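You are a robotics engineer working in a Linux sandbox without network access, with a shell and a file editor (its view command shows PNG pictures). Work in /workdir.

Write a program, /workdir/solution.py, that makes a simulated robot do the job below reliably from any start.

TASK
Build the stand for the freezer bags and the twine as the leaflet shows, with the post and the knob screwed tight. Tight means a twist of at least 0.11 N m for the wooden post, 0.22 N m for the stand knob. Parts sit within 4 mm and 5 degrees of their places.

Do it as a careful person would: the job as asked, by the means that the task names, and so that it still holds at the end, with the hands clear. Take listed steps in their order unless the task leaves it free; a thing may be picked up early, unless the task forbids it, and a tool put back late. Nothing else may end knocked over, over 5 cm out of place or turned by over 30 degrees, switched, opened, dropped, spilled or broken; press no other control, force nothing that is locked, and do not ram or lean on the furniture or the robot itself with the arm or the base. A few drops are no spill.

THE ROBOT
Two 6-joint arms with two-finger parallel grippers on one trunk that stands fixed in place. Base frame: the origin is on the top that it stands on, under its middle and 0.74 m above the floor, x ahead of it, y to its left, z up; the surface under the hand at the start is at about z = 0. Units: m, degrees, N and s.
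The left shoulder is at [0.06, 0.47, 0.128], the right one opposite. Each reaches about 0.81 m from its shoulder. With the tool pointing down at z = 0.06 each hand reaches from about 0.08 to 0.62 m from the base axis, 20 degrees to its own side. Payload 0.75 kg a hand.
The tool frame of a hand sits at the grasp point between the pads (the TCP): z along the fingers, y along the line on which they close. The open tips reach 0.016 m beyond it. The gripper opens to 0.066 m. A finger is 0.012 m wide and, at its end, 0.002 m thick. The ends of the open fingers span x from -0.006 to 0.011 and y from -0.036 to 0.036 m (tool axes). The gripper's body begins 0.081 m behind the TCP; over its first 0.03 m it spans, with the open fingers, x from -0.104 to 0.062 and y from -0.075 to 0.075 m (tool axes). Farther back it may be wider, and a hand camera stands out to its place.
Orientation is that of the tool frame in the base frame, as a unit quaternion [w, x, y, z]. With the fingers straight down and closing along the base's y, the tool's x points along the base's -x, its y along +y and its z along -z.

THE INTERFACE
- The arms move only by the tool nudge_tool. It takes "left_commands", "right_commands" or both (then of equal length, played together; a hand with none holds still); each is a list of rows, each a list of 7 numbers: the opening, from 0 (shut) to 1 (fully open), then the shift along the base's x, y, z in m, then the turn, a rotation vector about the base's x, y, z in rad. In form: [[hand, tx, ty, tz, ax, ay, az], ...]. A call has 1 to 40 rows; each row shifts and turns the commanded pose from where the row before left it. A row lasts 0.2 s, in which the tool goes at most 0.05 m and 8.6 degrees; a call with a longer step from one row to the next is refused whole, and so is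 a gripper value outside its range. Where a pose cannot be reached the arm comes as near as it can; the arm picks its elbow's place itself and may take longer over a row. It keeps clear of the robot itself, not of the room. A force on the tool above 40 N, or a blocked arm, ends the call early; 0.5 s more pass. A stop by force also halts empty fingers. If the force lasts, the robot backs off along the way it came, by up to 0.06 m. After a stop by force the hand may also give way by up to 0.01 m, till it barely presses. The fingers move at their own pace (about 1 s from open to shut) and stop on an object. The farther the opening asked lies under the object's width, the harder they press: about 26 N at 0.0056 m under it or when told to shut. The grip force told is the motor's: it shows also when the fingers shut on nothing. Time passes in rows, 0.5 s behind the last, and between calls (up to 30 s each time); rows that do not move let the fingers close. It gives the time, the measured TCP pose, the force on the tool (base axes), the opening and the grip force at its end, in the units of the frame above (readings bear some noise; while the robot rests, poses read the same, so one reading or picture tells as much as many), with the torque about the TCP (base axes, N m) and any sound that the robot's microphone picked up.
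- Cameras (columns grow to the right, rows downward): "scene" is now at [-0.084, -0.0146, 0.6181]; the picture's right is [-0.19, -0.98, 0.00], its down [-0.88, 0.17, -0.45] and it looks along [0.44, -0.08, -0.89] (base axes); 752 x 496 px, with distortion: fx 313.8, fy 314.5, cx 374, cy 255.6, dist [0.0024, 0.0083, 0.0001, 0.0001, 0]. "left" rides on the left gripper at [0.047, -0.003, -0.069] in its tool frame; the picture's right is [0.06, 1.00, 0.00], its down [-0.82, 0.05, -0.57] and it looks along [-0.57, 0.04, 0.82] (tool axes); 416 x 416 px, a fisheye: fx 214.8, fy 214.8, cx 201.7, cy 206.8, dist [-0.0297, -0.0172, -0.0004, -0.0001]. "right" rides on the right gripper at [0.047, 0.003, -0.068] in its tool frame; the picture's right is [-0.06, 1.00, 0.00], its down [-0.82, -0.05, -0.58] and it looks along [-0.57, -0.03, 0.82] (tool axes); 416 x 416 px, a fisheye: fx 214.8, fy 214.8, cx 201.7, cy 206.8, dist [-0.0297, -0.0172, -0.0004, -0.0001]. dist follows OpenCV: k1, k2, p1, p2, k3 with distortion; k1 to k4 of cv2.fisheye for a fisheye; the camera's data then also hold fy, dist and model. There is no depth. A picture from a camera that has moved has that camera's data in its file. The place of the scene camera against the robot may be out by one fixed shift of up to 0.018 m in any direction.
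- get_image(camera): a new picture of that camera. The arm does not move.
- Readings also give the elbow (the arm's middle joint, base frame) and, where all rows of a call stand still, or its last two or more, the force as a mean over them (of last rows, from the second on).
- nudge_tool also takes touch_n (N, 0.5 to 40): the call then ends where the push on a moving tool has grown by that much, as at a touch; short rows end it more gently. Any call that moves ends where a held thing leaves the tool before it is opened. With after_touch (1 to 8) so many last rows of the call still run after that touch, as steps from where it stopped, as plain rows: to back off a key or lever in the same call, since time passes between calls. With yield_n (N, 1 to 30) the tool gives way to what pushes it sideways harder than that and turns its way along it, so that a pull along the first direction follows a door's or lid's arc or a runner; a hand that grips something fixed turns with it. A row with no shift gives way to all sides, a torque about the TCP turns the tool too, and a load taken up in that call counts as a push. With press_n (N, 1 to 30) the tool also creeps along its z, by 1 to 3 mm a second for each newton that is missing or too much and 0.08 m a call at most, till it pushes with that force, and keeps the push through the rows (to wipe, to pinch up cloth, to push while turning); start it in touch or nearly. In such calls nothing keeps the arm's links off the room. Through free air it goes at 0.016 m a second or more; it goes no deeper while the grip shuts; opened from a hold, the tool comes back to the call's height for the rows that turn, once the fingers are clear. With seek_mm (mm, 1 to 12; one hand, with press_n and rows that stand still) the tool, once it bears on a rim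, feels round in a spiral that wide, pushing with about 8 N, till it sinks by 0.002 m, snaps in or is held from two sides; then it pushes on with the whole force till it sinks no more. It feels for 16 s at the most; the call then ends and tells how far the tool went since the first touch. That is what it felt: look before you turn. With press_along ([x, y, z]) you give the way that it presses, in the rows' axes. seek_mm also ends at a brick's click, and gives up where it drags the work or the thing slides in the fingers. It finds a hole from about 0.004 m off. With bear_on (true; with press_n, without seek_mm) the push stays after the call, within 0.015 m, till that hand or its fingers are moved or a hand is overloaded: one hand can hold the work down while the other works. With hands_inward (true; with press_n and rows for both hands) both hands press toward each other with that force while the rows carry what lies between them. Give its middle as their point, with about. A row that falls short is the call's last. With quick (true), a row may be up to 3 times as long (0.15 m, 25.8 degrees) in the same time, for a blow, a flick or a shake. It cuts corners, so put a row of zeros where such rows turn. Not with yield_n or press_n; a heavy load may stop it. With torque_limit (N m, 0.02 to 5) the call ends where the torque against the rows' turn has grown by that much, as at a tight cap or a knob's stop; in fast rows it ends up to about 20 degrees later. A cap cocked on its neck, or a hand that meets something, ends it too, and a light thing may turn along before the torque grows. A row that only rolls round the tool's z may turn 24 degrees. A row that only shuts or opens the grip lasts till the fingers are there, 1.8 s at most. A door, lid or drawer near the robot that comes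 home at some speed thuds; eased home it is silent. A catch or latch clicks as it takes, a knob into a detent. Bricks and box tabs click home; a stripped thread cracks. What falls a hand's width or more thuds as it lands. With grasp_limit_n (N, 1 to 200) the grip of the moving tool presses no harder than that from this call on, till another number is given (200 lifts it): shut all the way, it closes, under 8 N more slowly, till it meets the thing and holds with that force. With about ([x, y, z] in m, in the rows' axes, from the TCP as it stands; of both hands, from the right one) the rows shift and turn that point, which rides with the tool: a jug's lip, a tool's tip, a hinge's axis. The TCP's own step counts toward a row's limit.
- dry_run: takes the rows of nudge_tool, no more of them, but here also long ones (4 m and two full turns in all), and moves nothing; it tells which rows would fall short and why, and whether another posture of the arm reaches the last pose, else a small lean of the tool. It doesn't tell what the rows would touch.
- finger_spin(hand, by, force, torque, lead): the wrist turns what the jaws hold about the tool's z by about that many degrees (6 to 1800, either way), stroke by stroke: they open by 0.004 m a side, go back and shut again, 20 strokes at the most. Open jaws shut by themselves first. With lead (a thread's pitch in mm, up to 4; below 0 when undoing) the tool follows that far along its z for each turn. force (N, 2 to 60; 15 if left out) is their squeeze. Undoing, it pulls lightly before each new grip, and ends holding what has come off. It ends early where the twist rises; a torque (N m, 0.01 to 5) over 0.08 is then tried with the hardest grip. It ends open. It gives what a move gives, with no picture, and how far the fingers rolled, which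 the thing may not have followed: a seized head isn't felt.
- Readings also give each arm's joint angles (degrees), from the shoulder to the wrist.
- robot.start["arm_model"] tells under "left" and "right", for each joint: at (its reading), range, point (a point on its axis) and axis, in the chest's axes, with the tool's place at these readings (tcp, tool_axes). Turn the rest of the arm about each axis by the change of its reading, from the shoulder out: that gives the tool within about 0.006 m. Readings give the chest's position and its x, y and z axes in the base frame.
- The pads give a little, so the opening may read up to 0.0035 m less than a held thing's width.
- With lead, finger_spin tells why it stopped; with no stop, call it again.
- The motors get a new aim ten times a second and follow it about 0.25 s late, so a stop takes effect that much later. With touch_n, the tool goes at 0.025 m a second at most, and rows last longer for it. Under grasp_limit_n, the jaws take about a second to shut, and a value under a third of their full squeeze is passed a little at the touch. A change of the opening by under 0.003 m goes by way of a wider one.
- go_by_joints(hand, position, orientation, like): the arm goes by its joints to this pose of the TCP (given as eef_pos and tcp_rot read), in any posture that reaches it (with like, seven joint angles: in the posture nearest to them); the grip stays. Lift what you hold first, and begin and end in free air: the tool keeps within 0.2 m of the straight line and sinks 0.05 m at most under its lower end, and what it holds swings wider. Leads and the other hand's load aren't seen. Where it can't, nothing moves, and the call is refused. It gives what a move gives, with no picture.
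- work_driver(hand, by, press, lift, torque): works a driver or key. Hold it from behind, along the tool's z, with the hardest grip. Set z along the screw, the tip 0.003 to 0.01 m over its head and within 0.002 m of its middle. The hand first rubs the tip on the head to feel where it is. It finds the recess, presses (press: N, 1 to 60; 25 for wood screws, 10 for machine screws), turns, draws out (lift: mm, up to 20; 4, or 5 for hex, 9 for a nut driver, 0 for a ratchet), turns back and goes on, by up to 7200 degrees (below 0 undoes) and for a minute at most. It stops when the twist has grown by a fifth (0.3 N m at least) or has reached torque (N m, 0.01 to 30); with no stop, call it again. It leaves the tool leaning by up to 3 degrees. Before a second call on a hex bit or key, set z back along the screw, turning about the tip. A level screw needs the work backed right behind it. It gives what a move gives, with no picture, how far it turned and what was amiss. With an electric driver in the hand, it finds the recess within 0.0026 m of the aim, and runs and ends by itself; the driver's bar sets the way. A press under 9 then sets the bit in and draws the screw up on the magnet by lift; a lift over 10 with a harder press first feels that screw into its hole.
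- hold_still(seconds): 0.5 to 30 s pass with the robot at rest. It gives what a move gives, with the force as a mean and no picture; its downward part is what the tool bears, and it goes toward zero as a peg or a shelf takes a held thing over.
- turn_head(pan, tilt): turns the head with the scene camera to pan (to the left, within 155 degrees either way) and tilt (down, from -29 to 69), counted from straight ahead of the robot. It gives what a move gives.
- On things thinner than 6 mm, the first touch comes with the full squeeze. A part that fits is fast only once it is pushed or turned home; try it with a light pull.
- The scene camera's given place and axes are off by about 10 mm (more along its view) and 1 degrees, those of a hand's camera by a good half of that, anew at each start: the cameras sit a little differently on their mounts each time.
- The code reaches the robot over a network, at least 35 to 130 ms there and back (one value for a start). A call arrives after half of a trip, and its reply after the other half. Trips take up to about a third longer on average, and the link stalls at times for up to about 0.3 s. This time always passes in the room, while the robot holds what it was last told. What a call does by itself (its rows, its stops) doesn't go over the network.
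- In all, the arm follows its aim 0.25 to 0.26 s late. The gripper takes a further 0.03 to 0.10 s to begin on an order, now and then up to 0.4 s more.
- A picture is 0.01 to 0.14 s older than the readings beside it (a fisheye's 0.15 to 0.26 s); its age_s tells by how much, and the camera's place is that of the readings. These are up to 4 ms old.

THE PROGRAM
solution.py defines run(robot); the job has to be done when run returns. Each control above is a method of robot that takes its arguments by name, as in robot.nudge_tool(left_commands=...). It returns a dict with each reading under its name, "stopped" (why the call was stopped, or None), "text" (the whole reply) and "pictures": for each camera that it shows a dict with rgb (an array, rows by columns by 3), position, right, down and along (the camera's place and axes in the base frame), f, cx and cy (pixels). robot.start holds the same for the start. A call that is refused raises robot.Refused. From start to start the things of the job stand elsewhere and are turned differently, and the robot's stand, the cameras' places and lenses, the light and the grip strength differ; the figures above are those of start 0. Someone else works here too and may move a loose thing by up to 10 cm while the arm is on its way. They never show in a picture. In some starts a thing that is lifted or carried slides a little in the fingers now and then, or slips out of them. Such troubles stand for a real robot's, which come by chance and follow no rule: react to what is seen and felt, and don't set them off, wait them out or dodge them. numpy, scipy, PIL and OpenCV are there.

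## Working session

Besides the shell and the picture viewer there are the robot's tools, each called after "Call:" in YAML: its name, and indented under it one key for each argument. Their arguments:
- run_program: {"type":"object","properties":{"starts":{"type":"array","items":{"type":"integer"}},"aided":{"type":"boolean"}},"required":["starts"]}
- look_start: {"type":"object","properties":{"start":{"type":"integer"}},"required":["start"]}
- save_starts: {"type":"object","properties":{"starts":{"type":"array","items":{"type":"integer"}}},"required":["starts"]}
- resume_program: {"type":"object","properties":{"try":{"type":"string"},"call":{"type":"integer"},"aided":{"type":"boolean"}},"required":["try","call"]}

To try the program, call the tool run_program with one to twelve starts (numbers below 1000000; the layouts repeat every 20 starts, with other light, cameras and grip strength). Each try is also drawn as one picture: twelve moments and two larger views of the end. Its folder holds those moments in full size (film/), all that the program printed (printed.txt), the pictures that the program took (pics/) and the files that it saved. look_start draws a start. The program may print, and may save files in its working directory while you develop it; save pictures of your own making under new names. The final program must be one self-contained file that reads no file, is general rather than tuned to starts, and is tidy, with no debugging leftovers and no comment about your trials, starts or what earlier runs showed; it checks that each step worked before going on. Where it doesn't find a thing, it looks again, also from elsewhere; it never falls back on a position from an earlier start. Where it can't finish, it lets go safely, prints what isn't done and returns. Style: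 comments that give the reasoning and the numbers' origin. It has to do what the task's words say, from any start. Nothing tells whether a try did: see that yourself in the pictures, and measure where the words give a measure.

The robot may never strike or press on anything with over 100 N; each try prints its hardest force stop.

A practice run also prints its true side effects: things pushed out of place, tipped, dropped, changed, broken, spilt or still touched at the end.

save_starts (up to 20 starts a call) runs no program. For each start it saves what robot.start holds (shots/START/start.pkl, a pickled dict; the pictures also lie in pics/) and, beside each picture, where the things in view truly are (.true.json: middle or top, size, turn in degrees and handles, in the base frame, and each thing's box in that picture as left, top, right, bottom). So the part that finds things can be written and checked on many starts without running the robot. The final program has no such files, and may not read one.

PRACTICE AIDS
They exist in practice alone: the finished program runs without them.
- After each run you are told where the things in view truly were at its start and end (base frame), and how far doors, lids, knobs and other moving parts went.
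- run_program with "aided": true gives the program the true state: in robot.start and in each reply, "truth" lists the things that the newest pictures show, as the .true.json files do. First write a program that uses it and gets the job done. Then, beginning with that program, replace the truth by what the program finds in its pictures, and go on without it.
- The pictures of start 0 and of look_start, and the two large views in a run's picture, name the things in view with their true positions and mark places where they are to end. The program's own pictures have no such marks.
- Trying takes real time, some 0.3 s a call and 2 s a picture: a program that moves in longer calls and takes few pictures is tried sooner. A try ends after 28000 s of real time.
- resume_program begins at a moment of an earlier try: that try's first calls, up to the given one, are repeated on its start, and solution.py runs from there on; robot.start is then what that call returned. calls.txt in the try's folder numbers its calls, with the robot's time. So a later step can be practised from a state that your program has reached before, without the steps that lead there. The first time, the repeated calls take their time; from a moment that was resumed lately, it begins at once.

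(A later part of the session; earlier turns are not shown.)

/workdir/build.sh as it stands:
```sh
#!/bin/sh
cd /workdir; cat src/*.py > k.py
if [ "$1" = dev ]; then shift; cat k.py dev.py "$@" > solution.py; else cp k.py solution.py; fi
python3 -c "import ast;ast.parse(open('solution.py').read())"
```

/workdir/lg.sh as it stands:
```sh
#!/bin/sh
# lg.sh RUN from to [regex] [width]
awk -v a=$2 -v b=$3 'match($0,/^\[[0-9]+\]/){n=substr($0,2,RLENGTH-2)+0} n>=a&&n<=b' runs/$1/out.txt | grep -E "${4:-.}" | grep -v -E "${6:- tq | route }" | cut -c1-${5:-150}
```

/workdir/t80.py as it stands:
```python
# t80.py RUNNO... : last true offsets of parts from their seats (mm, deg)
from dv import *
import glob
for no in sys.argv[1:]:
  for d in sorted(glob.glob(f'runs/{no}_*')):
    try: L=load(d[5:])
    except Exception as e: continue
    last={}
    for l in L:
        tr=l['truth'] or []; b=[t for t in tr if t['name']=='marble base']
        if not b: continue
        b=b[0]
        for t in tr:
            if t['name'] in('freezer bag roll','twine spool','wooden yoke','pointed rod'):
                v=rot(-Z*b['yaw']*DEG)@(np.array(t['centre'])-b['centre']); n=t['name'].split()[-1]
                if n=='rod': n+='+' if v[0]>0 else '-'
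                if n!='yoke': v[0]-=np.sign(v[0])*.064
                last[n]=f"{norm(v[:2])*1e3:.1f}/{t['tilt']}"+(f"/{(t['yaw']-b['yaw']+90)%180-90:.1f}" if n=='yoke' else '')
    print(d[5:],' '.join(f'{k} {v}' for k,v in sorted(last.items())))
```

```bash
cd /workdir && cat src/40_find.py src/60_plan.py
```

```text
# ---------------------------------------------------------------- what is on the table

# Where things are looked for: as far as either arm reaches.
TABLE = np.array([[-0.2, -0.6], [0.62, 0.6]])
# The robot's own fixtures: the camera's pole, which leans back, and the arms' pedestals.
TRUNK = Balls([[0, 0, 0, 0.055]] + [[-z / 3, 0, z, 0.028] for z in np.arange(0.04, 0.45, 0.03)]
              + [[x, y, z, radius] for y in (-0.47, 0.47)
                 for x, z, radius in ((0.06, -0.01, 0.115), (0.06, 0.12, 0.07), (-0.09, 0, 0.08))])
# Scores of Finder: things in plain view get 0.6 and more, chance likenesses up to about 0.5.
SURE, POSSIBLE = 0.6, 0.3


class Trouble(Exception):
    """A step did not work out."""


class Item(Thing):
    """A named thing on the table; its pose is None while that isn't known.

    marks are pairs of a colour and points in its frame that show that colour from any side.
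    headings (degrees) say how it may be turned."""

    def __init__(self, name, shape, marks, headings=(0, 360)):
        super().__init__(shape, None)
        self.name, self.marks, self.headings = name, marks, headings
        self.rests = [pose()]  # the ways in which it can rest on the table
        self.on_stand = False
        self.misses = []  # places that it has left, or at which a close look did not find it

    def forget(self):
        self.misses.append(self.foot)
        self.pose, self.on_stand = None, False

    def lost(self):
        """Forgets where it was, and gives the trouble to raise."""
        self.forget()
        return Trouble(f"the {self.name} is not where it was")

    def credit(self, T):
        """A factor that counts against a place for each miss there."""
        return 0.75 ** sum(norm(place - T[:3, 3]) < 0.015 for place in self.misses)

    def upright(self, T):
        """Whether it is a round thing on end, whose heading can't be seen and doesn't matter."""
        return isinstance(self.shape, Round) and abs(T[2, 2]) > 0.9


class Seat:
    """Where a part belongs, in the base's frame.

    mouth is the height at which its foot meets the stud, socket or rod, and play about how far
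    it may end off that one's middle. A threaded part at first stands higher by thread, and is
    tight at the torque."""

    def __init__(self, x, z, mouth, play=0.0007, thread=0.0, torque=None):
        self.pose, self.mouth, self.play, self.thread, self.torque = pose([x, 0, z]), mouth, play, thread, torque

    @property
    def entry(self):
        """How far the part goes down from the mouth without being turned."""
        return self.mouth - self.pose[2, 3] - self.thread


class Part(Item):
    """An item that goes onto the stand. holds are the heights over its foot at which to grip it."""

    def __init__(self, name, shape, marks, seat, holds):
        super().__init__(name, shape, marks)
        self.seat, self.holds, self.middle = seat, holds, Z * shape.height / 2
        self.tall = shape.height > shape.width
        # The turns that leave it looking the same.
        self.twins = spin(Z, np.arange(0, 360, 15 if isinstance(shape, Round) else 180) * DEG)
        if isinstance(shape, Round):
            self.rests.append(pose(Z * shape.radius, rot(Y * 90 * DEG)) @ pose(-self.middle))
        self.fallen = False
        self.left_pointing = 0 * Z  # the direction of its axis when the fingers last let go of it
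        # 7 mm on either side is twice what the hand strays on its way down.
        self.opening = min(shape.width + 0.014, FULL_OPENING)

    def either_end(self, T):
        """A pose and, for a round part, the same end for end."""
        flipped = T @ pose(2 * self.middle, rot(Y * np.pi))
        return [T, flipped] if isinstance(self.shape, Round) else [T]


def along_axis(*heights):
    return np.outer(heights, Z)


class World:
    """What is known of the things on the table."""

    def __init__(self):
        marble, stud = Thing(MARBLE, pose(Z * (BASE_TOP - MARBLE.height))), Thing(STUD, pose())
        self.stand = Item("marble base", Group([marble], [stud]), [
            (WHITE, grid([-0.03, 0.03, -0.09, 0.09], [0, -0.035, 0.035], [BASE_TOP]))], headings=(0, 180))
        leaflet = Item("leaflet", LEAFLET, [
            (PAPER, apply(BOARD, grid([0, -0.1, 0.1, -0.18, 0.18], [-0.135, -0.01], [Tray.FLOOR]))),
            (BLACK, apply(BOARD, PRINTED_KNOBS))], headings=(-126, -50))
        self.post_tray = Item("post tray", POST_TRAY, [
            (GREEN, grid([0, -0.07, 0.07], [-0.03, -0.07], [Tray.FLOOR])),
            (GREY, grid([-0.078, -0.03, 0.025, 0.078], [0.035], [0.025]))])
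        self.refill_tray = Item("refill tray", REFILL_TRAY, [
            (BEIGE, grid([0, -0.08, 0.08], [0.01, 0.07], [Tray.FLOOR])),
            (WOOD, grid([-0.04, 0.04], [-0.05], [BAR_TOP + YOKE.height]))])
        self.trays = [self.post_tray, self.refill_tray]

        shoulder, tip = BASE_TOP + POST.body, SOCKET_FLOOR + ROD.height
        self.post = Part("post", POST, [(WOOD, along_axis(0.08, 0.05, 0.065, 0.095, 0.11, 0.125))],
                         Seat(0, BASE_TOP, STUD.height, thread=0.005, torque=0.11), [0.122, 0.1])
        self.rods = [Part("rod", ROD, [(STEEL, along_axis(0.09, 0.01, 0.03, 0.06, 0.12, 0.14, 0.16))],
                          Seat(x, SOCKET_FLOOR, BASE_TOP), [0.125, 0.145]) for x in (-SOCKET_X, SOCKET_X)]
        self.roll = Part("bag roll", ROLL, [(BLUE, along_axis(0.09, 0.085, 0.095, 0.1, 0.006))],
                         Seat(SOCKET_X, BASE_TOP, tip, play=0.002), [0.1, 0.08])
        self.spool = Part("twine spool", SPOOL, [(TWINE, along_axis(0.06, 0.01, 0.025, 0.04, 0.075))],
                          Seat(-SOCKET_X, BASE_TOP, tip, play=0.002), [0.082, 0.06])
        self.yoke = Part("yoke", YOKE, [(WOOD, grid([0.02, -0.02, 0.045, -0.045], [-0.008, 0.008], [YOKE.height]))],
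                         Seat(0, shoulder, BASE_TOP + POST.height), [0.005])
        self.knob = Part("knob", KNOB, [(BLACK, grid([0, -0.008, 0.008], [0, -0.008, 0.008], [KNOB.height / 2]))],
                         Seat(0, shoulder + YOKE.height, BASE_TOP + POST.height, thread=0.0077, torque=0.22), [0.012])
        # In the leaflet's order.
        self.parts = [self.post, *self.rods, self.roll, self.spool, self.yoke, self.knob]
        # In the order in which they are looked for: tall things first, since they hide others.
        self.items = [self.stand, self.roll, *self.trays, leaflet, self.post, *self.rods,
                      self.spool, self.yoke, self.knob]

    def things(self, *without):
        return [item for item in self.items if item.pose is not None and item not in without]

    def crowding(self, points, *without):
        """From points to the nearest thing or the robot's trunk."""
        return np.min([thing.distance(points) for thing in [TRUNK, *self.things(*without)]], 0)

    def distance(self, points, *without):
        """The same, or to the table if that is nearer."""
        return np.minimum(self.crowding(points, *without), points[..., 2])

    def has_room(self, part, T):
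        """Whether a part could be there with no more than a corner inside another thing."""
        return np.mean(self.distance(apply(T, part.shape.balls()[:, :3]), part) < 0) < 0.2

    def racked(self, part):
        """The pose that the post or a rod has in the rack; None for the other things."""
        users = [self.post, *self.rods]
        if part in users and self.post_tray.pose is not None:
            return pose(apply(self.post_tray.pose, RACK_PLACES[users.index(part)]))
        return None

    def in_rack(self, part):
        place = self.racked(part)
        return place is not None and norm(part.foot - place[:3, 3]) < 0.02 and part.upright(part.pose)

    def unjamming(self, part):
        """If a part stands jammed between a peg and the tray's rim: the two ways out, the shorter first."""
        tray = self.refill_tray.pose
        if tray is None or part.shape.width < PEG_GAP or not part.upright(part.pose):
            return []
        place = apply(inv(tray), part.foot) * FLAT
        off_peg = min(place - PEG_PLACES, key=norm)
        along, across = np.argsort(np.abs(off_peg[:2]))
        jammed = 0.015 < off_peg[across] * np.sign(place[across]) < PEG_GAP and abs(off_peg[along]) < 0.025
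        return [tray[:3, along] * np.copysign(1, off_peg[along]) * sign for sign in (1, -1) if jammed]

    def ground(self, places, item):
        """The height of what the item would rest on at these places."""
        heights = np.zeros(np.shape(places)[:-1])
        levels = [(self.refill_tray, Tray.FLOOR, BAR_TOP if item is self.yoke else Tray.FLOOR),
                  (self.post_tray, Tray.FLOOR, Tray.FLOOR), (self.post_tray, RACK.height, Tray.FLOOR + RACK.height),
                  (self.stand, BASE_TOP, BASE_TOP)]
        for thing, probe, height in levels if isinstance(item, Part) else ():
            if thing.pose is not None:
                heights[thing.distance(places * FLAT + Z * (probe - 0.002)) < 0] = height
        return heights

    def surfaced(self, part, T, eye):
        """A part's pose, brought nearer to the eye that saw it till it isn't sunk in the table or a tray."""
        balls, nearer = part.shape.balls(), eye - apply(T, part.middle)
        centres = apply(T, balls[:, :3])
        sunk = np.minimum(self.ground(centres, part), Tray.FLOOR) + balls[:, 3] - centres[:, 2]
        return shifted(T, nearer / nearer[2] * sunk.max(initial=0))

    def goal(self, part):
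        """The pose in which a part is let go of on the stand."""
        return shifted(self.stand.pose @ part.seat.pose, Z * part.seat.thread)

    def over_seat(self, item):
        """Whether a part is on its stud, socket or rod, however well and whichever end up."""
        return isinstance(item, Part) and norm(apply(item.pose - self.goal(item), item.middle) * [1, 1, 0.2]) < 0.01

    def attach(self, part):
        """From now on the part belongs to the stand. Those without play also show where that is."""
        self.items.remove(part)
        group = self.stand.shape
        (group.outlined if part is self.post else group.others).append(Thing(part.shape, part.seat.pose))


class Finder:
    """Looks for one item in one view."""

    def __init__(self, view, item, world):
        self.view, self.item, self.world = view, item, world
        self.maps = [view.likeness(colour) if colour else view.streaks() for colour, _ in item.marks]

    def tint(self, poses, screens=()):
        """How well the colours suit each pose. The first mark must; the others only add to it."""
        result = 1
        for index, (likeness, (_, points)) in enumerate(zip(self.maps, self.item.marks)):
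            points = apply(poses, points)
            pixels = self.view.project(points)
            seen = self.view.shows(pixels)
            if screens:
                seen &= in_sight(self.view.eye, points, screens)
            share = np.sum(sample(likeness, pixels) * seen, -1) / np.maximum(seen.sum(-1), 0.3 * seen.shape[-1])
            result = result * (0.6 + 0.4 * share if index else share)
        return result

    def check(self, guess):
        """Fits the outline from a guess a few pixels off. Gives a score (0 to 1) and the pose."""
        anchor, screens = apply(guess, self.item.marks[0][1].mean(0)), self.world.things(self.item)
        covariance = doubt([0.006, 0.006, 0.0002], 0.5 * DEG if self.item.upright(guess) else [DEG, DEG, 5 * DEG])
        fit = Fit(self.view, self.item.shape, guess, covariance, anchor, screens)
        # The tilt only makes up for the camera's error; the thing itself rests as it did.
        T = moved(guess, fit.step * [1, 1, 0, 0, 0, 1], anchor)
        return fit.support * self.tint(fit.pose, screens) * self.item.credit(T), T

    def candidates(self, rest):
        """Poses on a grid over the table at which the colours are about right, and how well they suit."""
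        view, item, anchor = self.view, self.item, apply(rest, self.item.marks[0][1][0])
        # Three pixels apart; the large things, whose marks are wide, get by with five.
        pitch = (3 if isinstance(item, Part) else 5) * norm(view.eye - np.r_[TABLE.mean(0), anchor[2]]) / view.focal[0]
        places = grid(*[np.arange(*span, pitch) for span in TABLE.T], [anchor[2]])
        # What lies on its side may well lie across a tray's rim.
        places[:, 2] += np.maximum(self.world.ground(places, item), Tray.RIM * (rest[2, 2] < 0.5))
        pixels = view.project(places)
        near = sample(cv2.dilate(self.maps[0], np.ones((7, 7))), pixels) * view.shows(pixels) > 0.5
        turns = spin(Z, np.arange(*item.headings, 360 if item.upright(rest) else 6) * DEG) @ shifted(rest, -anchor)
        poses = shifted(turns, places[near, None]).reshape(-1, 4, 4)
        tints = self.tint(poses)
        good = tints > 0.45 * tints.max(initial=0.1)
        return poses[good], tints[good]

    def edginess(self, poses, count):
        """The edge_merit of each pose, from so many samples. Poses seen from the same side share one outline."""
        eyes, merit = np.einsum("ni,nij->nj", self.view.eye - poses[:, :3, 3], poses[:, :3, :3]), np.zeros(len(poses))
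        sides = np.round(unit(eyes) * 5) @ [1, 16, 256]
        for side in np.unique(sides):
            outline = self.item.shape.outline(eyes[sides == side].mean(0))
            outline = outline[np.linspace(0, len(outline) - 1, count).astype(int)]
            merit[sides == side] = edge_merit(self.view, placed(poses[sides == side], outline), 3)
        return merit

    def sweep(self, rest):
        """The best score and pose on the table, for one of the ways in which the item can rest."""
        poses, tints = self.candidates(rest)
        for count in (14, 60):
            merit = np.sqrt(tints) * self.edginess(poses, count)
            kept = np.argsort(-merit)[:6000]
            poses, tints, merit = poses[kept], tints[kept], merit[kept]
        best, ends = (0, None), apply(poses, np.vstack([0 * X, X, Z]) * 0.05)
        for count in range(20):
            if merit.max(initial=0) <= 0 or (count > 3 and best[0] > 0.75):
                break
            k = merit.argmax()
            score, T = self.check(poses[k])
            if score > best[0] and (not isinstance(self.item, Part) or self.world.has_room(self.item, T)):
                best = score, T
            merit[norm(ends - ends[k]).max(1) < 0.015] = 0
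        return best

    def find(self):
        """The score and the pose: where the item was or belongs, or else anywhere on the table."""
        item, world = self.item, self.world
        found = [(0, None)] if item.pose is None else [self.check(item.pose)]
        if (racked := world.racked(item)) is not None:
            # From afar an upright rod hardly shows, so the rack is trusted till the hand has looked.
            found.append((SURE * item.credit(racked), racked))
        if item.misses:
            found.append(self.check(world.goal(item)))
        for rest in item.rests:
            best = max(found, key=first)[0]
            if best < SURE + 0.15 * bool(item.misses) and (other := self.sweep(rest))[0] > best + 0.1:
                found.append(other)
        return max(found, key=first)


# ---------------------------------------------------------------- keeping clear

# A part waits this far over the stud, socket or rod that it is to go onto.
HOVER = 0.016
# The robot stops its arms about this far from its own body.
BERTH = 0.022
# About how far the hand goes when a joint turns by one radian.
LEVERS = np.array([0.5, 0.5, 0.4, 0.2, 0.25, 0.1])


def grasps(part, T):
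    """Tool poses in a part's frame that close across it as it rests at T, and a cost for each.

    Drawn back, the fingertips stay off what the part rests on. A fallen part is held near its
    middle, lest it swing in the fingers, and from whatever side is free."""
    if T[2, 2] < 0.9:
        holds, backs = part.shape.height * np.array([0.5, 0.65, 0.35, 0.8]), [0, 0.005, 0.009, 0.012]
        leans = np.arange(-180, 180, 15) * DEG
    elif part.tall:
        holds, backs, leans = part.holds, [0], [0, 0.3, 0.55, 0.8, 1.05]
    else:
        holds, backs, leans = part.holds, [0.009, 0.012], [0, 0.3, 0.55, 0.8, 1.05, -0.3, -0.55, -0.8]
    choices = grid(range(len(holds)), range(len(backs)), leans)
    poses = [pose(Z * holds[int(hold)], aimed(0, lean, 0)) @ pose(-Z * backs[int(back)])
             for hold, back, lean in choices]
    return np.array(poses), choices[:, 0] + 3 * choices[:, 1]


def squeezed(part, grip):
    """A part's pose in the tool frame once the pads have pushed it into their middle and square to them."""
    across = unit(Y - grip[1, 2] * grip[:3, 2]) if isinstance(part.shape, Round) else grip[:3, 1] * np.sign(grip[1, 1])
    grip = turned(grip, swing(across, Y), 0 * Z)
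    return shifted(grip, -Y * grip[1, 3])


def rise_over(part, T, tools):
    """How far the open hand has to go up from a grasp till its tips are well over the part."""
    balls = part.shape.balls()
    return np.max(apply(T, balls[:, :3])[:, 2] + balls[:, 3]) + FINGERTIP + 0.014 - tools[..., 2, 3]


def rise_out(part):
    """How far a part is lifted from where it stood: off the stand, out of the rack, or over a tray's rim."""
    return part.seat.entry + HOVER if part.on_stand else 0.06 if part.shape in (POST, ROD) else 0.04


def strain(base, spare=0.0):
    """By how much the base, at each of these poses, is too far off for easy work.

    Upright on the knob, a hand reaches 0.51 m from its shoulder, and one of the two has to.
    Leaned only so far that its camera still shows the socket, it brings a rod 0.63 m."""
    places = apply(base, np.outer([0, -SOCKET_X, SOCKET_X], X))
    reaches = norm((places[..., None, :] - list(SHOULDERS.values())) * FLAT) - spare
    return 5 * np.maximum(reaches[..., 0, :].min(-1) - 0.495, 0) + np.maximum(reaches.max((-1, -2)) - 0.615, 0)


class Planner:
    """Finds poses and paths for one arm that keep clear of the things on the table."""

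    def __init__(self, arm, world):
        self.arm, self.world = arm, world

    def room(self, q, width, loaded=True, target=None):
        """The clearance of each of the arm's spheres at joint readings q; the target is one more thing in the way."""
        centres, radii = self.arm.balls(q, width, loaded)
        distance = np.minimum(self.world.distance(centres), TRUNK.distance(centres) - BERTH)
        return np.minimum(distance, target.distance(centres) if target else 1) - radii

    def costs(self, tools, rises, opening, target=None):
        """How awkward it is to come straight down to each tool pose; infinite where it can't be done."""
        heights = np.broadcast_to(rises, tools.shape[:-2])[..., None] * np.linspace(0, 1, 5)
        q = self.arm.motors(shifted(tools[..., None, :, :], heights[..., None] * Z))
        ease = np.minimum(q - JOINT_LOW, JOINT_HIGH - q).min((-1, -2))
        able = (ease > 0) & (np.abs(np.diff(q, axis=-2)).max((-1, -2)) < 30 * DEG) & (tools[..., 2, 2] < 0.1)
        q = q[able][:, ::2]
        room = self.room(q, opening, False, target).min(-2)
        # Each close pass counts, and so do nearness to a joint's limit and a twisted wrist. The
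        # steep terms keep a margin, since a part never sits in the fingers quite as planned.
        least, ease = room.min(-1), ease[able]
        cost = (np.exp(-room / 0.005).sum(-1) + 2 * np.exp(-ease / (8 * DEG)) + np.abs(q[:, 0, [3, 5]]) @ [0.5, 0.1]
                + 8 * np.exp(-least / 0.0015) + 12 * np.exp(-ease / (2 * DEG)))
        result = np.full(able.shape, np.inf)
        result[able] = np.where(least > -0.001, cost, np.inf)
        return result

    def handle(self, part, T, holds, lift, watched=None):
        """For each grasp, the least cost of the hand at the part in pose T, and its tool pose.

        The camera should have a clear view of the watched point."""
        tools = T @ part.twins @ holds[:, None]
        cost = self.costs(tools, np.maximum(lift, rise_over(part, T, tools)), part.opening, Thing(part.shape, T))
        if watched is not None:
            rays = np.linspace((tools @ self.arm.mount)[..., :3, 3] + Z * lift, watched, 12)[:-2]
            cost += 4 * np.clip(1 - self.world.distance(rays).min(0) / 0.015, 0, 1.5)
        best = np.arange(len(holds)), cost.argmin(1)
        return cost[best], tools[best]

    def seating(self, part, holds):
        """The same for the part on the stand.

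        Fingers straight along a part guide it best; leaned, the hand reaches further and higher.
        Leaned backward, or too far for a rod, its camera would not see the foot."""
        goal, entry, rod = self.world.goal(part), part.seat.entry, part.shape is ROD
        cost, tools = self.handle(part, goal, holds, entry + HOVER, apply(goal, Z * entry) if rod else None)
        leans = np.arctan2(-holds[:, 2, 0], -holds[:, 2, 2])
        blind = (leans < (-0.2 if part.tall else -1.4)) | (leans > (1.25 if rod else 1.7))
        return np.where(blind, np.inf, cost + 5 * leans**2), tools

    def parking(self, part, holds, height=0.0):
        """The same for the part over a free patch of the table: on its foot if that can be, but a rod on its side."""
        places = grid(np.arange(0.05, 0.46, 0.02), np.arange(-0.5, 0.51, 0.02), [0.01])
        off_reach = np.abs(norm((places - SHOULDERS[self.arm.side]) * FLAT) - 0.33)
        place = places[np.argmax(np.minimum(self.world.crowding(places, part), 0.12) - 0.5 * off_reach)]
        lying = [spin(Z, turn * DEG) @ rest for rest in part.rests[1:] for turn in range(0, 360, 60)]
        rests = shifted(np.array(part.rests[:1] + lying), place * FLAT + Z * height)
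        costs, tools = map(np.array, zip(*[self.handle(part, T, holds, 0.04) for T in rests]))
        costs[0] += 30 if part.shape is ROD else -30
        best = costs.argmin(0), np.arange(len(holds))
        return costs[best], tools[best]

    def route(self, tool):
        """Joint readings that lead to a tool pose by straight pieces in joint space.

        The shortest path through random postures is tested, and what is blocked struck out,
        till one is clear. The clearance asked for tapers off toward ends that have less."""
        ends, width = np.array([self.arm.angles, self.arm.motors(tool)]), self.arm.width
        at_ends = self.room(ends, width).min(-1)

        def clear(a, b, clearance):
            q = np.linspace(a, b, int(np.abs(b - a) @ LEVERS / 0.012) + 2)
            needed = np.min(at_ends - 0.003 + 0.1 * norm((q[:, None] - ends) * LEVERS), 1)
            return np.all(self.room(q, width).min(-1) > np.minimum(needed, clearance))

        random = np.random.default_rng(0)
        # On its way the hand strays by up to 12 mm, and things are known to about 10 mm.
        for clearance, count in ((0.035, 150), (0.02, 400), (0.01, 400)):
            nodes = ends[0] + np.clip(random.uniform(-0.3, 1.3, (count, 1)), 0, 1) * (ends[1] - ends[0])
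            # Mostly raised at the shoulder, with the wrist keeping the hand's lean.
            change = random.uniform([-0.5, -1, -0.6, 0, -0.3, -0.5], [0.5, 0.1, 0.8, 0, 0.3, 0.5], (count, 6))
            change[:, 4] -= change[:, 1] + change[:, 2]
            nodes = np.clip(nodes + random.uniform(0.1, 1, (count, 1)) * change, JOINT_LOW, JOINT_HIGH)
            nodes = np.vstack([ends, nodes[self.room(nodes, width).min(-1) > clearance]])
            lengths = norm((nodes[:, None] - nodes) * LEVERS) + 0.03
            for _ in range(300):
                onward = dijkstra(lengths, indices=1, return_predecessors=True)[1]
                path = [0]
                while onward[path[-1]] >= 0:
                    path.append(onward[path[-1]])
                blocked = [(a, b) for a, b in zip(path, path[1:]) if not clear(nodes[a], nodes[b], clearance)]
                if not blocked:
                    break
                for a, b in blocked:
                    lengths[a, b] = lengths[b, a] = 0
            if path[-1] == 1 and not blocked:
                return nodes[path[1:]]
        raise Trouble(f"no clear way for the {self.arm.side} arm")
```

```bash
cd /workdir && ./build.sh dev && (nohup python3 t26.py > t26.out 2>&1 &)
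```

```text
(no output)
```

Call:
run_program:
  starts: [229,230,231,232,233,234,235,236,237,238]
  aided: true

```text
start 229: the program ran to its end; ended at 1503 s after 1152 calls; force stops 0; side effects: none; picture: runs/050_start229/film.png
truly, at the start (base frame, m): marble base middle [0.291, -0.061, 0.02], turned -93.0 degrees; pointed rod middle [0.398, 0.277, 0.093], turned -116.0 degrees; pointed rod middle [0.374, 0.229, 0.093], turned -116.0 degrees; freezer bag roll middle [0.437, -0.485, 0.065], turned 118.0 degrees; twine spool middle [0.392, -0.161, 0.05], turned 4.0 degrees; wooden yoke middle [0.271, -0.366, 0.021], turned -90.0 degrees; wooden post middle [0.348, 0.175, 0.085], turned 64.0 degrees; stand knob middle [0.196, -0.024, 0.012], turned -81.0 degrees; post tray middle [0.337, 0.243, 0.017], turned -116.0 degrees; bag stand leaflet middle [0.567, -0.132, 0.133], turned -94.0 degrees; refill tray middle [0.321, -0.366, 0.01], turned -90.0 degrees
truly, at the end (base frame, m): marble base middle [0.288, -0.04, 0.02], turned -92.0 degrees; pointed rod middle [0.29, 0.024, 0.095], turned -147.0 degrees; pointed rod middle [0.286, -0.104, 0.095], turned -151.0 degrees; freezer bag roll middle [0.287, -0.103, 0.091], turned 177.0 degrees; twine spool middle [0.29, 0.025, 0.076], turned -118.0 degrees; wooden yoke middle [0.288, -0.04, 0.171], turned -92.0 degrees; wooden post middle [0.288, -0.04, 0.107], turned -28.0 degrees; stand knob middle [0.288, -0.04, 0.188], turned 141.0 degrees; refill tray middle [0.321, -0.366, 0.01], turned -90.0 degrees; post tray middle [0.337, 0.243, 0.017], turned -116.0 degrees; bag stand leaflet middle [0.567, -0.132, 0.133], turned -94.0 degrees
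[334] Trying again, since the rod is not where it was
[398] Trying again, since the rod is not where it was
[457] Trying again, since the rod is not where it was
[1152] The stand is built.

start 230: the program ran to its end; ended at 1088 s after 932 calls; force stops 0; side effects: none; picture: runs/050_start230/film.png
truly, at the start (base frame, m): marble base middle [0.164, 0.023, 0.02], turned 80.0 degrees; pointed rod middle [0.392, 0.382, 0.093], turned -85.0 degrees; pointed rod middle [0.397, 0.328, 0.093], turned -85.0 degrees; freezer bag roll middle [0.178, -0.16, 0.065], turned -168.0 degrees; twine spool middle [0.282, -0.438, 0.05], turned -81.0 degrees; wooden yoke middle [0.255, -0.245, 0.021], turned -90.0 degrees; wooden post middle [0.402, 0.268, 0.085], turned 95.0 degrees; stand knob middle [0.201, 0.293, 0.012], turned -87.0 degrees; bag stand leaflet middle [0.548, -0.029, 0.133], turned -99.0 degrees; refill tray middle [0.305, -0.245, 0.01], turned -90.0 degrees; post tray middle [0.357, 0.32, 0.017], turned -85.0 degrees
truly, at the end (base frame, m): marble base middle [0.163, 0.023, 0.02], turned 79.0 degrees; pointed rod middle [0.174, 0.086, 0.095], turned -145.0 degrees; pointed rod middle [0.151, -0.04, 0.095], turned -114.0 degrees; freezer bag roll middle [0.174, 0.085, 0.091], turned -162.0 degrees; twine spool middle [0.151, -0.041, 0.076], turned -122.0 degrees; wooden yoke middle [0.163, 0.023, 0.171], turned -101.0 degrees; wooden post middle [0.163, 0.023, 0.107], turned 84.0 degrees; stand knob middle [0.163, 0.023, 0.188], turned -43.0 degrees; post tray middle [0.357, 0.32, 0.017], turned -85.0 degrees; refill tray middle [0.305, -0.245, 0.01], turned -90.0 degrees; blue dish cloth middle [0.24, -0.698, 0.019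], its own corners [[0.335, -0.759, 0.004], [0.288, -0.666, 0.002], [0.203, -0.607, 0.001], [0.199, -0.808, 0.002]], 26% lying open
[684] Trying again, since the knob is not where it was
[932] The stand is built.

start 231: the program ran to its end; ended at 1046 s after 904 calls; force stops 0; side effects: none; picture: runs/050_start231/film.png
truly, at the start (base frame, m): marble base middle [0.206, 0.061, 0.02], turned 133.0 degrees; pointed rod middle [0.378, 0.384, 0.093], turned -105.0 degrees; pointed rod middle [0.364, 0.332, 0.093], turned -105.0 degrees; freezer bag roll middle [0.445, -0.245, 0.065], turned -134.0 degrees; twine spool middle [0.156, -0.176, 0.05], turned 127.0 degrees; wooden yoke middle [0.255, -0.245, 0.021], turned -90.0 degrees; wooden post middle [0.349, 0.274, 0.085], turned 75.0 degrees; stand knob middle [0.427, 0.038, 0.012], turned 53.0 degrees; post tray middle [0.324, 0.338, 0.017], turned -105.0 degrees; refill tray middle [0.305, -0.245, 0.01], turned -90.0 degrees; blue dish cloth middle [0.24, -0.698, 0.019], its own corners [[0.335, -0.759, 0.004], [0.288, -0.667, 0.002], [0.203, -0.607, 0.001], [0.198, -0.808, 0.002]], 26% lying open
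truly, at the end (base frame, m): marble base middle [0.205, 0.061, 0.02], turned 133.0 degrees; pointed rod middle [0.162, 0.108, 0.095], turned -163.0 degrees; pointed rod middle [0.249, 0.014, 0.095], turned -94.0 degrees; freezer bag roll middle [0.248, 0.013, 0.091], turned -92.0 degrees; twine spool middle [0.163, 0.106, 0.076], turned 125.0 degrees; wooden yoke middle [0.205, 0.06, 0.171], turned 132.0 degrees; wooden post middle [0.205, 0.061, 0.107], turned 72.0 degrees; stand knob middle [0.205, 0.061, 0.188], turned 23.0 degrees; post tray middle [0.324, 0.338, 0.017], turned -105.0 degrees; refill tray middle [0.305, -0.245, 0.01], turned -90.0 degrees; blue dish cloth middle [0.24, -0.698, 0.019], its own corners [[0.335, -0.759, 0.004], [0.288, -0.667, 0.002], [0.203, -0.607, 0.001], [0.198, -0.808, 0.002]], 26% lying open
[904] The stand is built.

start 232: the program ran to its end; ended at 1005 s after 894 calls; force stops 0; side effects: none; picture: runs/050_start232/film.png
truly, at the start (base frame, m): marble base middle [0.221, 0.044, 0.02], turned 15.0 degrees; pointed rod middle [0.395, 0.3, 0.093], turned -126.0 degrees; pointed rod middle [0.363, 0.257, 0.093], turned -126.0 degrees; freezer bag roll middle [0.392, 0.072, 0.065], turned 23.0 degrees; twine spool middle [0.381, -0.158, 0.05], turned -38.0 degrees; wooden yoke middle [0.273, -0.338, 0.021], turned -72.0 degrees; wooden post middle [0.328, 0.208, 0.085], turned 54.0 degrees; stand knob middle [0.253, 0.259, 0.016], turned 157.0 degrees; post tray middle [0.329, 0.277, 0.017], turned -126.0 degrees; bag stand leaflet middle [0.594, 0.06, 0.133], turned -89.0 degrees; refill tray middle [0.321, -0.322, 0.01], turned -72.0 degrees
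truly, at the end (base frame, m): marble base middle [0.221, 0.044, 0.02], turned 14.0 degrees; pointed rod middle [0.283, 0.06, 0.095], turned -127.0 degrees; pointed rod middle [0.159, 0.028, 0.095], turned 129.0 degrees; freezer bag roll middle [0.282, 0.06, 0.091], turned -38.0 degrees; twine spool middle [0.159, 0.029, 0.076], turned -24.0 degrees; wooden yoke middle [0.221, 0.044, 0.171], turned 15.0 degrees; wooden post middle [0.221, 0.044, 0.107], turned 83.0 degrees; stand knob middle [0.221, 0.044, 0.188], turned 109.0 degrees; refill tray middle [0.321, -0.322, 0.01], turned -72.0 degrees; post tray middle [0.329, 0.277, 0.017], turned -126.0 degrees; blue dish cloth middle [0.24, -0.748, 0.019], its own corners [[0.335, -0.809, 0.004], [0.288, -0.716, 0.002], [0.203, -0.657, 0.001], [0.199, -0.858, 0.002]], 26% lying open
[894] The stand is built.

start 233: the program ran to its end; ended at 1081 s after 899 calls; force stops 0; side effects: none; picture: runs/050_start233/film.png
truly, at the start (base frame, m): marble base middle [0.261, 0.011, 0.02], turned 53.0 degrees; pointed rod middle [0.297, 0.312, 0.093], turned -92.0 degrees; pointed rod middle [0.295, 0.258, 0.093], turned -92.0 degrees; freezer bag roll middle [0.366, -0.157, 0.065], turned -16.0 degrees; twine spool middle [0.377, -0.271, 0.05], turned 98.0 degrees; wooden yoke middle [0.205, -0.295, 0.021], turned -90.0 degrees; wooden post middle [0.292, 0.198, 0.085], turned 88.0 degrees; stand knob middle [0.391, 0.274, 0.012], turned 101.0 degrees; post tray middle [0.254, 0.256, 0.017], turned -92.0 degrees; bag stand leaflet middle [0.519, 0.009, 0.133], turned -93.0 degrees; refill tray middle [0.255, -0.295, 0.01], turned -90.0 degrees
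truly, at the end (base frame, m): marble base middle [0.261, 0.011, 0.02], turned 53.0 degrees; pointed rod middle [0.3, 0.062, 0.095], turned -144.0 degrees; pointed rod middle [0.222, -0.04, 0.095], turned -160.0 degrees; freezer bag roll middle [0.3, 0.062, 0.091], turned -79.0 degrees; twine spool middle [0.222, -0.041, 0.076], turned 134.0 degrees; wooden yoke middle [0.261, 0.01, 0.171], turned 52.0 degrees; wooden post middle [0.261, 0.011, 0.107], turned -10.0 degrees; stand knob middle [0.261, 0.011, 0.188], turned 137.0 degrees; refill tray middle [0.255, -0.295, 0.01], turned -90.0 degrees; post tray middle [0.254, 0.256, 0.017], turned -92.0 degrees; blue dish cloth middle [0.19, -0.748, 0.019], its own corners [[0.285, -0.809, 0.004], [0.238, -0.717, 0.002], [0.153, -0.657, 0.001], [0.148, -0.858, 0.002]], 26% lying open
[899] The stand is built.

start 234: the program ran to its end; ended at 1042 s after 917 calls; force stops 0; side effects: none; picture: runs/050_start234/film.png
truly, at the start (base frame, m): marble base middle [0.199, 0.061, 0.02], turned -29.0 degrees; pointed rod middle [0.337, 0.421, 0.093], turned -68.0 degrees; pointed rod middle [0.357, 0.372, 0.093], turned -68.0 degrees; freezer bag roll middle [0.167, -0.324, 0.065], turned -155.0 degrees; twine spool middle [0.377, -0.017, 0.05], turned 12.0 degrees; wooden yoke middle [0.295, -0.192, 0.021], turned -94.0 degrees; wooden post middle [0.38, 0.316, 0.085], turned 112.0 degrees; stand knob middle [0.401, 0.07, 0.012], turned -69.0 degrees; post tray middle [0.322, 0.353, 0.017], turned -68.0 degrees; blue dish cloth middle [0.24, -0.698, 0.019], its own corners [[0.335, -0.759, 0.004], [0.288, -0.667, 0.002], [0.203, -0.607, 0.001], [0.198, -0.808, 0.002]], 26% lying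 open; refill tray middle [0.344, -0.195, 0.01], turned -94.0 degrees
truly, at the end (base frame, m): marble base middle [0.202, 0.063, 0.02], turned -28.0 degrees; pointed rod middle [0.145, 0.092, 0.095], turned -140.0 degrees; pointed rod middle [0.259, 0.033, 0.095], turned -81.0 degrees; freezer bag roll middle [0.26, 0.032, 0.091], turned 0.0 degrees; twine spool middle [0.145, 0.092, 0.076], turned -14.0 degrees; wooden yoke middle [0.202, 0.063, 0.171], turned -28.0 degrees; wooden post middle [0.202, 0.063, 0.107], turned 84.0 degrees; stand knob middle [0.202, 0.063, 0.188], turned -43.0 degrees; post tray middle [0.322, 0.353, 0.017], turned -68.0 degrees; refill tray middle [0.344, -0.195, 0.01], turned -94.0 degrees; blue dish cloth middle [0.24, -0.698, 0.019], its own corners [[0.335, -0.759, 0.004], [0.288, -0.667, 0.002], [0.203, -0.607, 0.001], [0.198, -0.808, 0.002]], 26% lying open
[917] The stand is built.

start 235: the program ran to its end; ended at 1149 s after 962 calls; force stops 0; side effects: none; picture: runs/050_start235/film.png
truly, at the start (base frame, m): marble base middle [0.269, -0.069, 0.02], turned -133.0 degrees; pointed rod middle [0.294, 0.251, 0.093], turned -92.0 degrees; pointed rod middle [0.292, 0.197, 0.093], turned -92.0 degrees; freezer bag roll middle [0.092, -0.297, 0.065], turned -113.0 degrees; twine spool middle [0.393, -0.398, 0.05], turned 96.0 degrees; wooden yoke middle [0.205, -0.345, 0.021], turned -90.0 degrees; wooden post middle [0.291, 0.137, 0.085], turned 88.0 degrees; stand knob middle [0.385, 0.193, 0.012], turned 96.0 degrees; post tray middle [0.252, 0.194, 0.017], turned -92.0 degrees; bag stand leaflet middle [0.526, -0.046, 0.133], turned -90.0 degrees; refill tray middle [0.255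, -0.345, 0.01], turned -90.0 degrees
truly, at the end (base frame, m): marble base middle [0.27, -0.072, 0.02], turned -135.0 degrees; pointed rod middle [0.315, -0.027, 0.095], turned -112.0 degrees; pointed rod middle [0.225, -0.118, 0.095], turned -164.0 degrees; freezer bag roll middle [0.315, -0.028, 0.091], turned -7.0 degrees; twine spool middle [0.225, -0.118, 0.076], turned 142.0 degrees; wooden yoke middle [0.27, -0.073, 0.171], turned -135.0 degrees; wooden post middle [0.27, -0.072, 0.107], turned -40.0 degrees; stand knob middle [0.27, -0.072, 0.188], turned 60.0 degrees; refill tray middle [0.255, -0.345, 0.01], turned -90.0 degrees; post tray middle [0.252, 0.194, 0.017], turned -92.0 degrees
[962] The stand is built.

start 236: the program ran to its end; ended at 1322 s after 1048 calls; force stops 0; side effects: none; picture: runs/050_start236/film.png
truly, at the start (base frame, m): marble base middle [0.231, -0.021, 0.02], turned -144.0 degrees; pointed rod middle [0.323, 0.29, 0.093], turned -86.0 degrees; pointed rod middle [0.327, 0.237, 0.093], turned -86.0 degrees; freezer bag roll middle [0.281, -0.203, 0.07], turned -102.0 degrees; twine spool middle [0.373, -0.226, 0.05], turned -39.0 degrees; wooden yoke middle [0.206, -0.289, 0.021], turned -84.0 degrees; wooden post middle [0.332, 0.177, 0.085], turned 94.0 degrees; stand knob middle [0.326, 0.398, 0.012], turned -45.0 degrees; post tray middle [0.288, 0.23, 0.017], turned -86.0 degrees; bag stand leaflet middle [0.532, -0.108, 0.133], turned -92.0 degrees; refill tray middle [0.255, -0.284, 0.01], turned -84.0 degrees
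truly, at the end (base frame, m): marble base middle [0.226, -0.017, 0.02], turned -149.0 degrees; pointed rod middle [0.281, 0.016, 0.095], turned -129.0 degrees; pointed rod middle [0.171, -0.05, 0.095], turned -159.0 degrees; freezer bag roll middle [0.172, -0.05, 0.091], turned -73.0 degrees; twine spool middle [0.281, 0.017, 0.076], turned 142.0 degrees; wooden yoke middle [0.226, -0.017, 0.171], turned -149.0 degrees; wooden post middle [0.226, -0.017, 0.107], turned -59.0 degrees; stand knob middle [0.226, -0.017, 0.188], turned 90.0 degrees; refill tray middle [0.24, -0.288, 0.01], turned -88.0 degrees; post tray middle [0.288, 0.23, 0.017], turned -86.0 degrees; blue dish cloth middle [0.19, -0.748, 0.019], its own corners [[0.285, -0.809, 0.004], [0.238, -0.716, 0.002], [0.153, -0.657, 0.001], [0.149, -0.858, 0.002]], 26% lying open; bag stand leaflet middle [0.532, -0.108, 0.133], turned -92.0 degrees
[636] Trying again, since the twine spool is not where it was
[1048] The stand is built.

start 237: the program ran to its end; ended at 1162 s after 940 calls; force stops 0; side effects: none; picture: runs/050_start237/film.png
truly, at the start (base frame, m): marble base middle [0.286, 0.041, 0.02], turned 27.0 degrees; pointed rod middle [0.349, 0.365, 0.093], turned -85.0 degrees; pointed rod middle [0.354, 0.311, 0.093], turned -85.0 degrees; freezer bag roll middle [0.376, -0.376, 0.065], turned 72.0 degrees; twine spool middle [0.16, -0.127, 0.05], turned 14.0 degrees; wooden yoke middle [0.273, -0.207, 0.021], turned -87.0 degrees; wooden post middle [0.36, 0.251, 0.085], turned 95.0 degrees; stand knob middle [0.178, 0.22, 0.012], turned 106.0 degrees; refill tray middle [0.323, -0.204, 0.01], turned -87.0 degrees; post tray middle [0.315, 0.304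, 0.017], turned -85.0 degrees; bag stand leaflet middle [0.566, 0.103, 0.133], turned -97.0 degrees
truly, at the end (base frame, m): marble base middle [0.286, 0.041, 0.02], turned 27.0 degrees; pointed rod middle [0.343, 0.07, 0.095], turned -134.0 degrees; pointed rod middle [0.228, 0.013, 0.095], turned -90.0 degrees; freezer bag roll middle [0.228, 0.014, 0.091], turned -142.0 degrees; twine spool middle [0.343, 0.069, 0.076], turned -34.0 degrees; wooden yoke middle [0.286, 0.043, 0.171], turned 26.0 degrees; wooden post middle [0.286, 0.041, 0.107], turned 91.0 degrees; stand knob middle [0.286, 0.041, 0.188], turned 165.0 degrees; post tray middle [0.315, 0.304, 0.017], turned -85.0 degrees; refill tray middle [0.323, -0.204, 0.01], turned -87.0 degrees; blue dish cloth middle [0.24, -0.698, 0.019], its own corners [[0.335, -0.759, 0.004], [0.288, -0.666, 0.002], [0.203, -0.607, 0.001], [0.199, -0.808, 0.002]], 26% lying open
[507] Trying again, since the twine spool is not where it was
[940] The stand is built.

start 238: the program ran to its end; ended at 1083 s after 933 calls; force stops 0; side effects: none; picture: runs/050_start238/film.png
truly, at the start (base frame, m): marble base middle [0.322, -0.071, 0.02], turned -80.0 degrees; pointed rod middle [0.377, 0.263, 0.093], turned -80.0 degrees; pointed rod middle [0.386, 0.21, 0.093], turned -80.0 degrees; freezer bag roll middle [0.433, -0.408, 0.065], turned 82.0 degrees; twine spool middle [0.152, -0.13, 0.05], turned 137.0 degrees; wooden yoke middle [0.266, -0.361, 0.021], turned -96.0 degrees; wooden post middle [0.396, 0.151, 0.085], turned 100.0 degrees; stand knob middle [0.153, -0.018, 0.012], turned -176.0 degrees; post tray middle [0.348, 0.2, 0.017], turned -80.0 degrees; bag stand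 leaflet middle [0.584, -0.164, 0.133], turned -86.0 degrees; refill tray middle [0.316, -0.366, 0.01], turned -96.0 degrees
truly, at the end (base frame, m): marble base middle [0.264, -0.048, 0.02], turned -76.0 degrees; pointed rod middle [0.248, 0.014, 0.095], turned -128.0 degrees; pointed rod middle [0.279, -0.11, 0.095], turned -158.0 degrees; freezer bag roll middle [0.279, -0.111, 0.091], turned 142.0 degrees; twine spool middle [0.249, 0.013, 0.076], turned 152.0 degrees; wooden yoke middle [0.263, -0.049, 0.171], turned -76.0 degrees; wooden post middle [0.264, -0.048, 0.107], turned 84.0 degrees; stand knob middle [0.264, -0.048, 0.188], turned 62.0 degrees; refill tray middle [0.316, -0.366, 0.01], turned -96.0 degrees; post tray middle [0.348, 0.2, 0.017], turned -80.0 degrees; bag stand leaflet middle [0.584, -0.164, 0.133], turned -86.0 degrees
[933] The stand is built.
```

```bash
cd /workdir; python3 t80.py 050; ./lg.sh 050_start229 322 545 'spot|survey|examine|find|Trying|plan|==' 150; cat t26.out | tail -8
```

```text
050_start229 rod+ 0.2/0 rod- 0.2/0 roll 1.6/0 spool 1.1/0 yoke 0.0/0/0.0
050_start230 rod+ 1.2/0 rod- 0.3/0 roll 1.5/0 spool 1.2/0 yoke 0.0/0/0.0
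050_start231 rod+ 0.7/0 rod- 0.4/0 roll 1.4/0 spool 2.4/0 yoke 1.0/0/-1.0
050_start232 rod+ 0.5/0 rod- 0.5/0 roll 1.2/0 spool 0.5/0 yoke 0.0/0/1.0
050_start233 rod+ 0.5/0 rod- 0.5/0 roll 0.5/0 spool 1.0/0 yoke 1.0/0/-1.0
050_start234 rod+ 0.5/0 rod- 1.2/0 roll 1.8/0 spool 1.2/0 yoke 0.0/0/0.0
050_start235 rod+ 0.8/0 rod- 0.4/0 roll 1.3/0 spool 0.8/0 yoke 1.0/0/0.0
050_start236 rod+ 0.1/0 rod- 0.1/0 roll 0.9/0 spool 1.0/0 yoke 0.0/0/0.0
050_start237 rod+ 0.1/0 rod- 1.4/0 roll 2.3/0 spool 1.1/0 yoke 2.0/0/-1.0
050_start238 rod+ 0.5/0 rod- 0.5/0 roll 1.0/0 spool 1.2/0 yoke 1.4/0/0.0
[325]  spot post 0.93:87 moved (0.1 0.4 -0.6) <0.2 -0.0> err(-3.6 -1.6 -0.6) tilt0 z0.026
[325] == add rod t 404.6
[329] survey base:4 roll:12 tray:9 tray:7 rod:9 rod:8 spoo:8 yoke:4 knob:3
[329]  plan seating 14.2 left grasp (0.0 0.0 145.0) lean 46
Trying again, since the rod is not where it was
[339]   find rod 0.45 err(-5.8 -6.4 -1.0) tilt0 z0.004 2.9s
[342]   find rod 0.45 err(-5.8 -6.4 -1.0) tilt0 z0.004 2.8s
[345]   find rod 0.45 err(-5.8 -6.4 -1.0) tilt0 z0.004 2.7s
[348]   find rod 0.45 err(-5.8 -6.4 -1.0) tilt0 z0.004 1.3s
[351]   find rod 0.45 err(-5.8 -6.4 -1.0) tilt0 z0.004 1.4s
[356]   find rod 0.45 err(-5.8 -6.4 -1.0) tilt0 z0.004 4.6s
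[362]   find rod 0.45 err(-5.8 -6.4 -1.0) tilt0 z0.004 2.9s
[367]   find rod 0.45 err(-5.8 -6.4 -1.0) tilt0 z0.004 1.7s
[372]   find rod 0.45 err(-5.8 -6.4 -1.0) tilt0 z0.004 2.2s
[377]   find rod 0.45 err(-5.8 -6.4 -1.0) tilt0 z0.004 3.2s
[382]   find rod 0.45 err(-5.8 -6.4 -1.0) tilt0 z0.004 2.6s
[382] survey base:4 roll:(428.0 -476.3) tray:9 tray:7 rod:9 rod:8 spoo:8 yoke:4 knob:(195.5 -26.7)
[394]  examine rod axis [-0.01  0.    1.  ] 0 err(-2.7 -2.4 -0.5) tilt0 z0.004 was err(-5.8 -6.4 -1.0) tilt0 z0.004
[394]  plan seating 14.3 left grasp (0.0 -0.0 145.0) lean 46
Trying again, since the rod is not where it was
[404]   find rod 0.53 err(38.4 -375.8 -4.5) tilt0 z0.004 2.3s
[407]   find rod 0.34 err(-5.6 -6.1 -1.0) tilt0 z0.004 2.3s
[410]   find rod 0.34 err(-5.6 -6.1 -1.0) tilt0 z0.004 2.3s
[413]   find rod 0.34 err(-5.6 -6.1 -1.0) tilt0 z0.004 1.8s
[416]   find rod 0.34 err(-5.6 -6.1 -1.0) tilt0 z0.004 1.2s
[421]   find rod 0.53 err(146.0 -658.7 -78.0) tilt0 z0.004 4.0s
[426]   find rod 0.34 err(-5.6 -6.1 -1.0) tilt0 z0.004 3.0s
[431]   find rod 0.34 err(-5.6 -6.1 -1.0) tilt0 z0.004 1.6s
[436]   find rod 0.34 err(-5.6 -6.1 -1.0) tilt0 z0.004 2.2s
[441]   find rod 0.34 err(-5.6 -6.1 -1.0) tilt0 z0.004 3.1s
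[446]   find rod 0.34 err(-5.6 -6.1 -1.0) tilt0 z0.004 3.0s
[446] survey base:4 roll:(427.8 -476.3) tray:9 tray:8 rod:378 rod:8 spoo:8 yoke:5 knob:3
[457]   FAILED examine 0.32:13/0.38:17
Trying again, since the rod is not where it was
[462]   find rod 0.54 err(-18.1 17.0 29.5) tilt0 z0.004 2.4s
[465]   find rod 0.34 err(-5.8 -6.5 -1.0) tilt0 z0.004 2.1s
[468]   find rod 0.5 err(-39.5 -21.1 29.5) tilt0 z0.004 1.8s
[471]   find rod 0.34 err(-5.8 -6.5 -1.0) tilt0 z0.004 1.3s
[474]   find rod 0.34 err(-5.8 -6.5 -1.0) tilt0 z0.004 1.0s
[479]   find rod 0.34 err(-5.8 -6.5 -1.0) tilt0 z0.004 4.0s
[484]   find rod 0.34 err(-5.8 -6.5 -1.0) tilt0 z0.004 3.0s
[489]   find rod 0.34 err(-5.8 -6.5 -1.0) tilt0 z0.004 1.1s
[494]   find rod 0.34 err(-5.8 -6.5 -1.0) tilt0 z0.004 2.0s
[499]   find rod 0.34 err(-5.8 -6.5 -1.0) tilt0 z0.004 2.5s
[504]   find rod 0.34 err(-5.8 -6.5 -1.0) tilt0 z0.004 2.5s
[504] survey base:4 roll:(427.8 -476.0) tray:9 tray:6 rod:25 rod:8 spoo:8 yoke:5 knob:(195.1 -26.9)
[516]  examine rod axis [ 0.01 -0.01  1.  ] 1 err(-7.1 0.7 -0.5) tilt0 z0.004 was err(-18.1 17.0 29.5) tilt0 z0.004
[516]  plan seating 14.4 left grasp (0.0 0.0 145.0) lean 46
[519]  spot rod 0.98:52 moved (-0.3 4.7 -0.5) <0.6 -0.0> err(-5.3 -2.2 -1.9) tilt0 z0.004
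[532]  spot rod 0.86:47 moved (0.6 0.3 0.7) <0.6 0.3> err(-4.7 -1.9 -1.2) tilt0 z0.004
knob 185 right [0.57 0.74 0.95 1.  ] t5.1 wrong: 15:0.45/v0.4 126:0.48/v0.6 146:0.41/v0.8 155:0.60/v0.4 192:0.83/v1.0
leaflet 120 right [0.46 0.48 0.53 0.58] t3.1 wrong: 1:0.80/v0.4 2:0.72/v0.6 3:0.56/v0.7 4:0.50/v0.6 15:0.48/v0.5 17:0.59/v0.6 102:0.48/v0.5 104:0.65/v0.6 118:0.51/v0.8 124:0.57/v0.5 128:0.53/v0.7 129:0.44/v0.7 132:0.47/v0.6 133:0.61/v0.6
marble base 185 right [0.57 0.67 0.73 0.8 ] t3.3 wrong:
post 185 right [0.6 0.6 0.6 0.6] t0.0 wrong:
post tray 184 right [0.51 0.64 0.71 0.76] t1.5 wrong:
refill tray 185 right [0.8  0.86 0.92 0.96] t0.9 wrong:
twine spool 185 right [0.53 0.76 0.83 0.88] t3.4 wrong: 168:0.48/v0.6 196:0.61/v0.7
yoke 185 right [0.72 0.89 0.94 0.97] t1.8 wrong:
```

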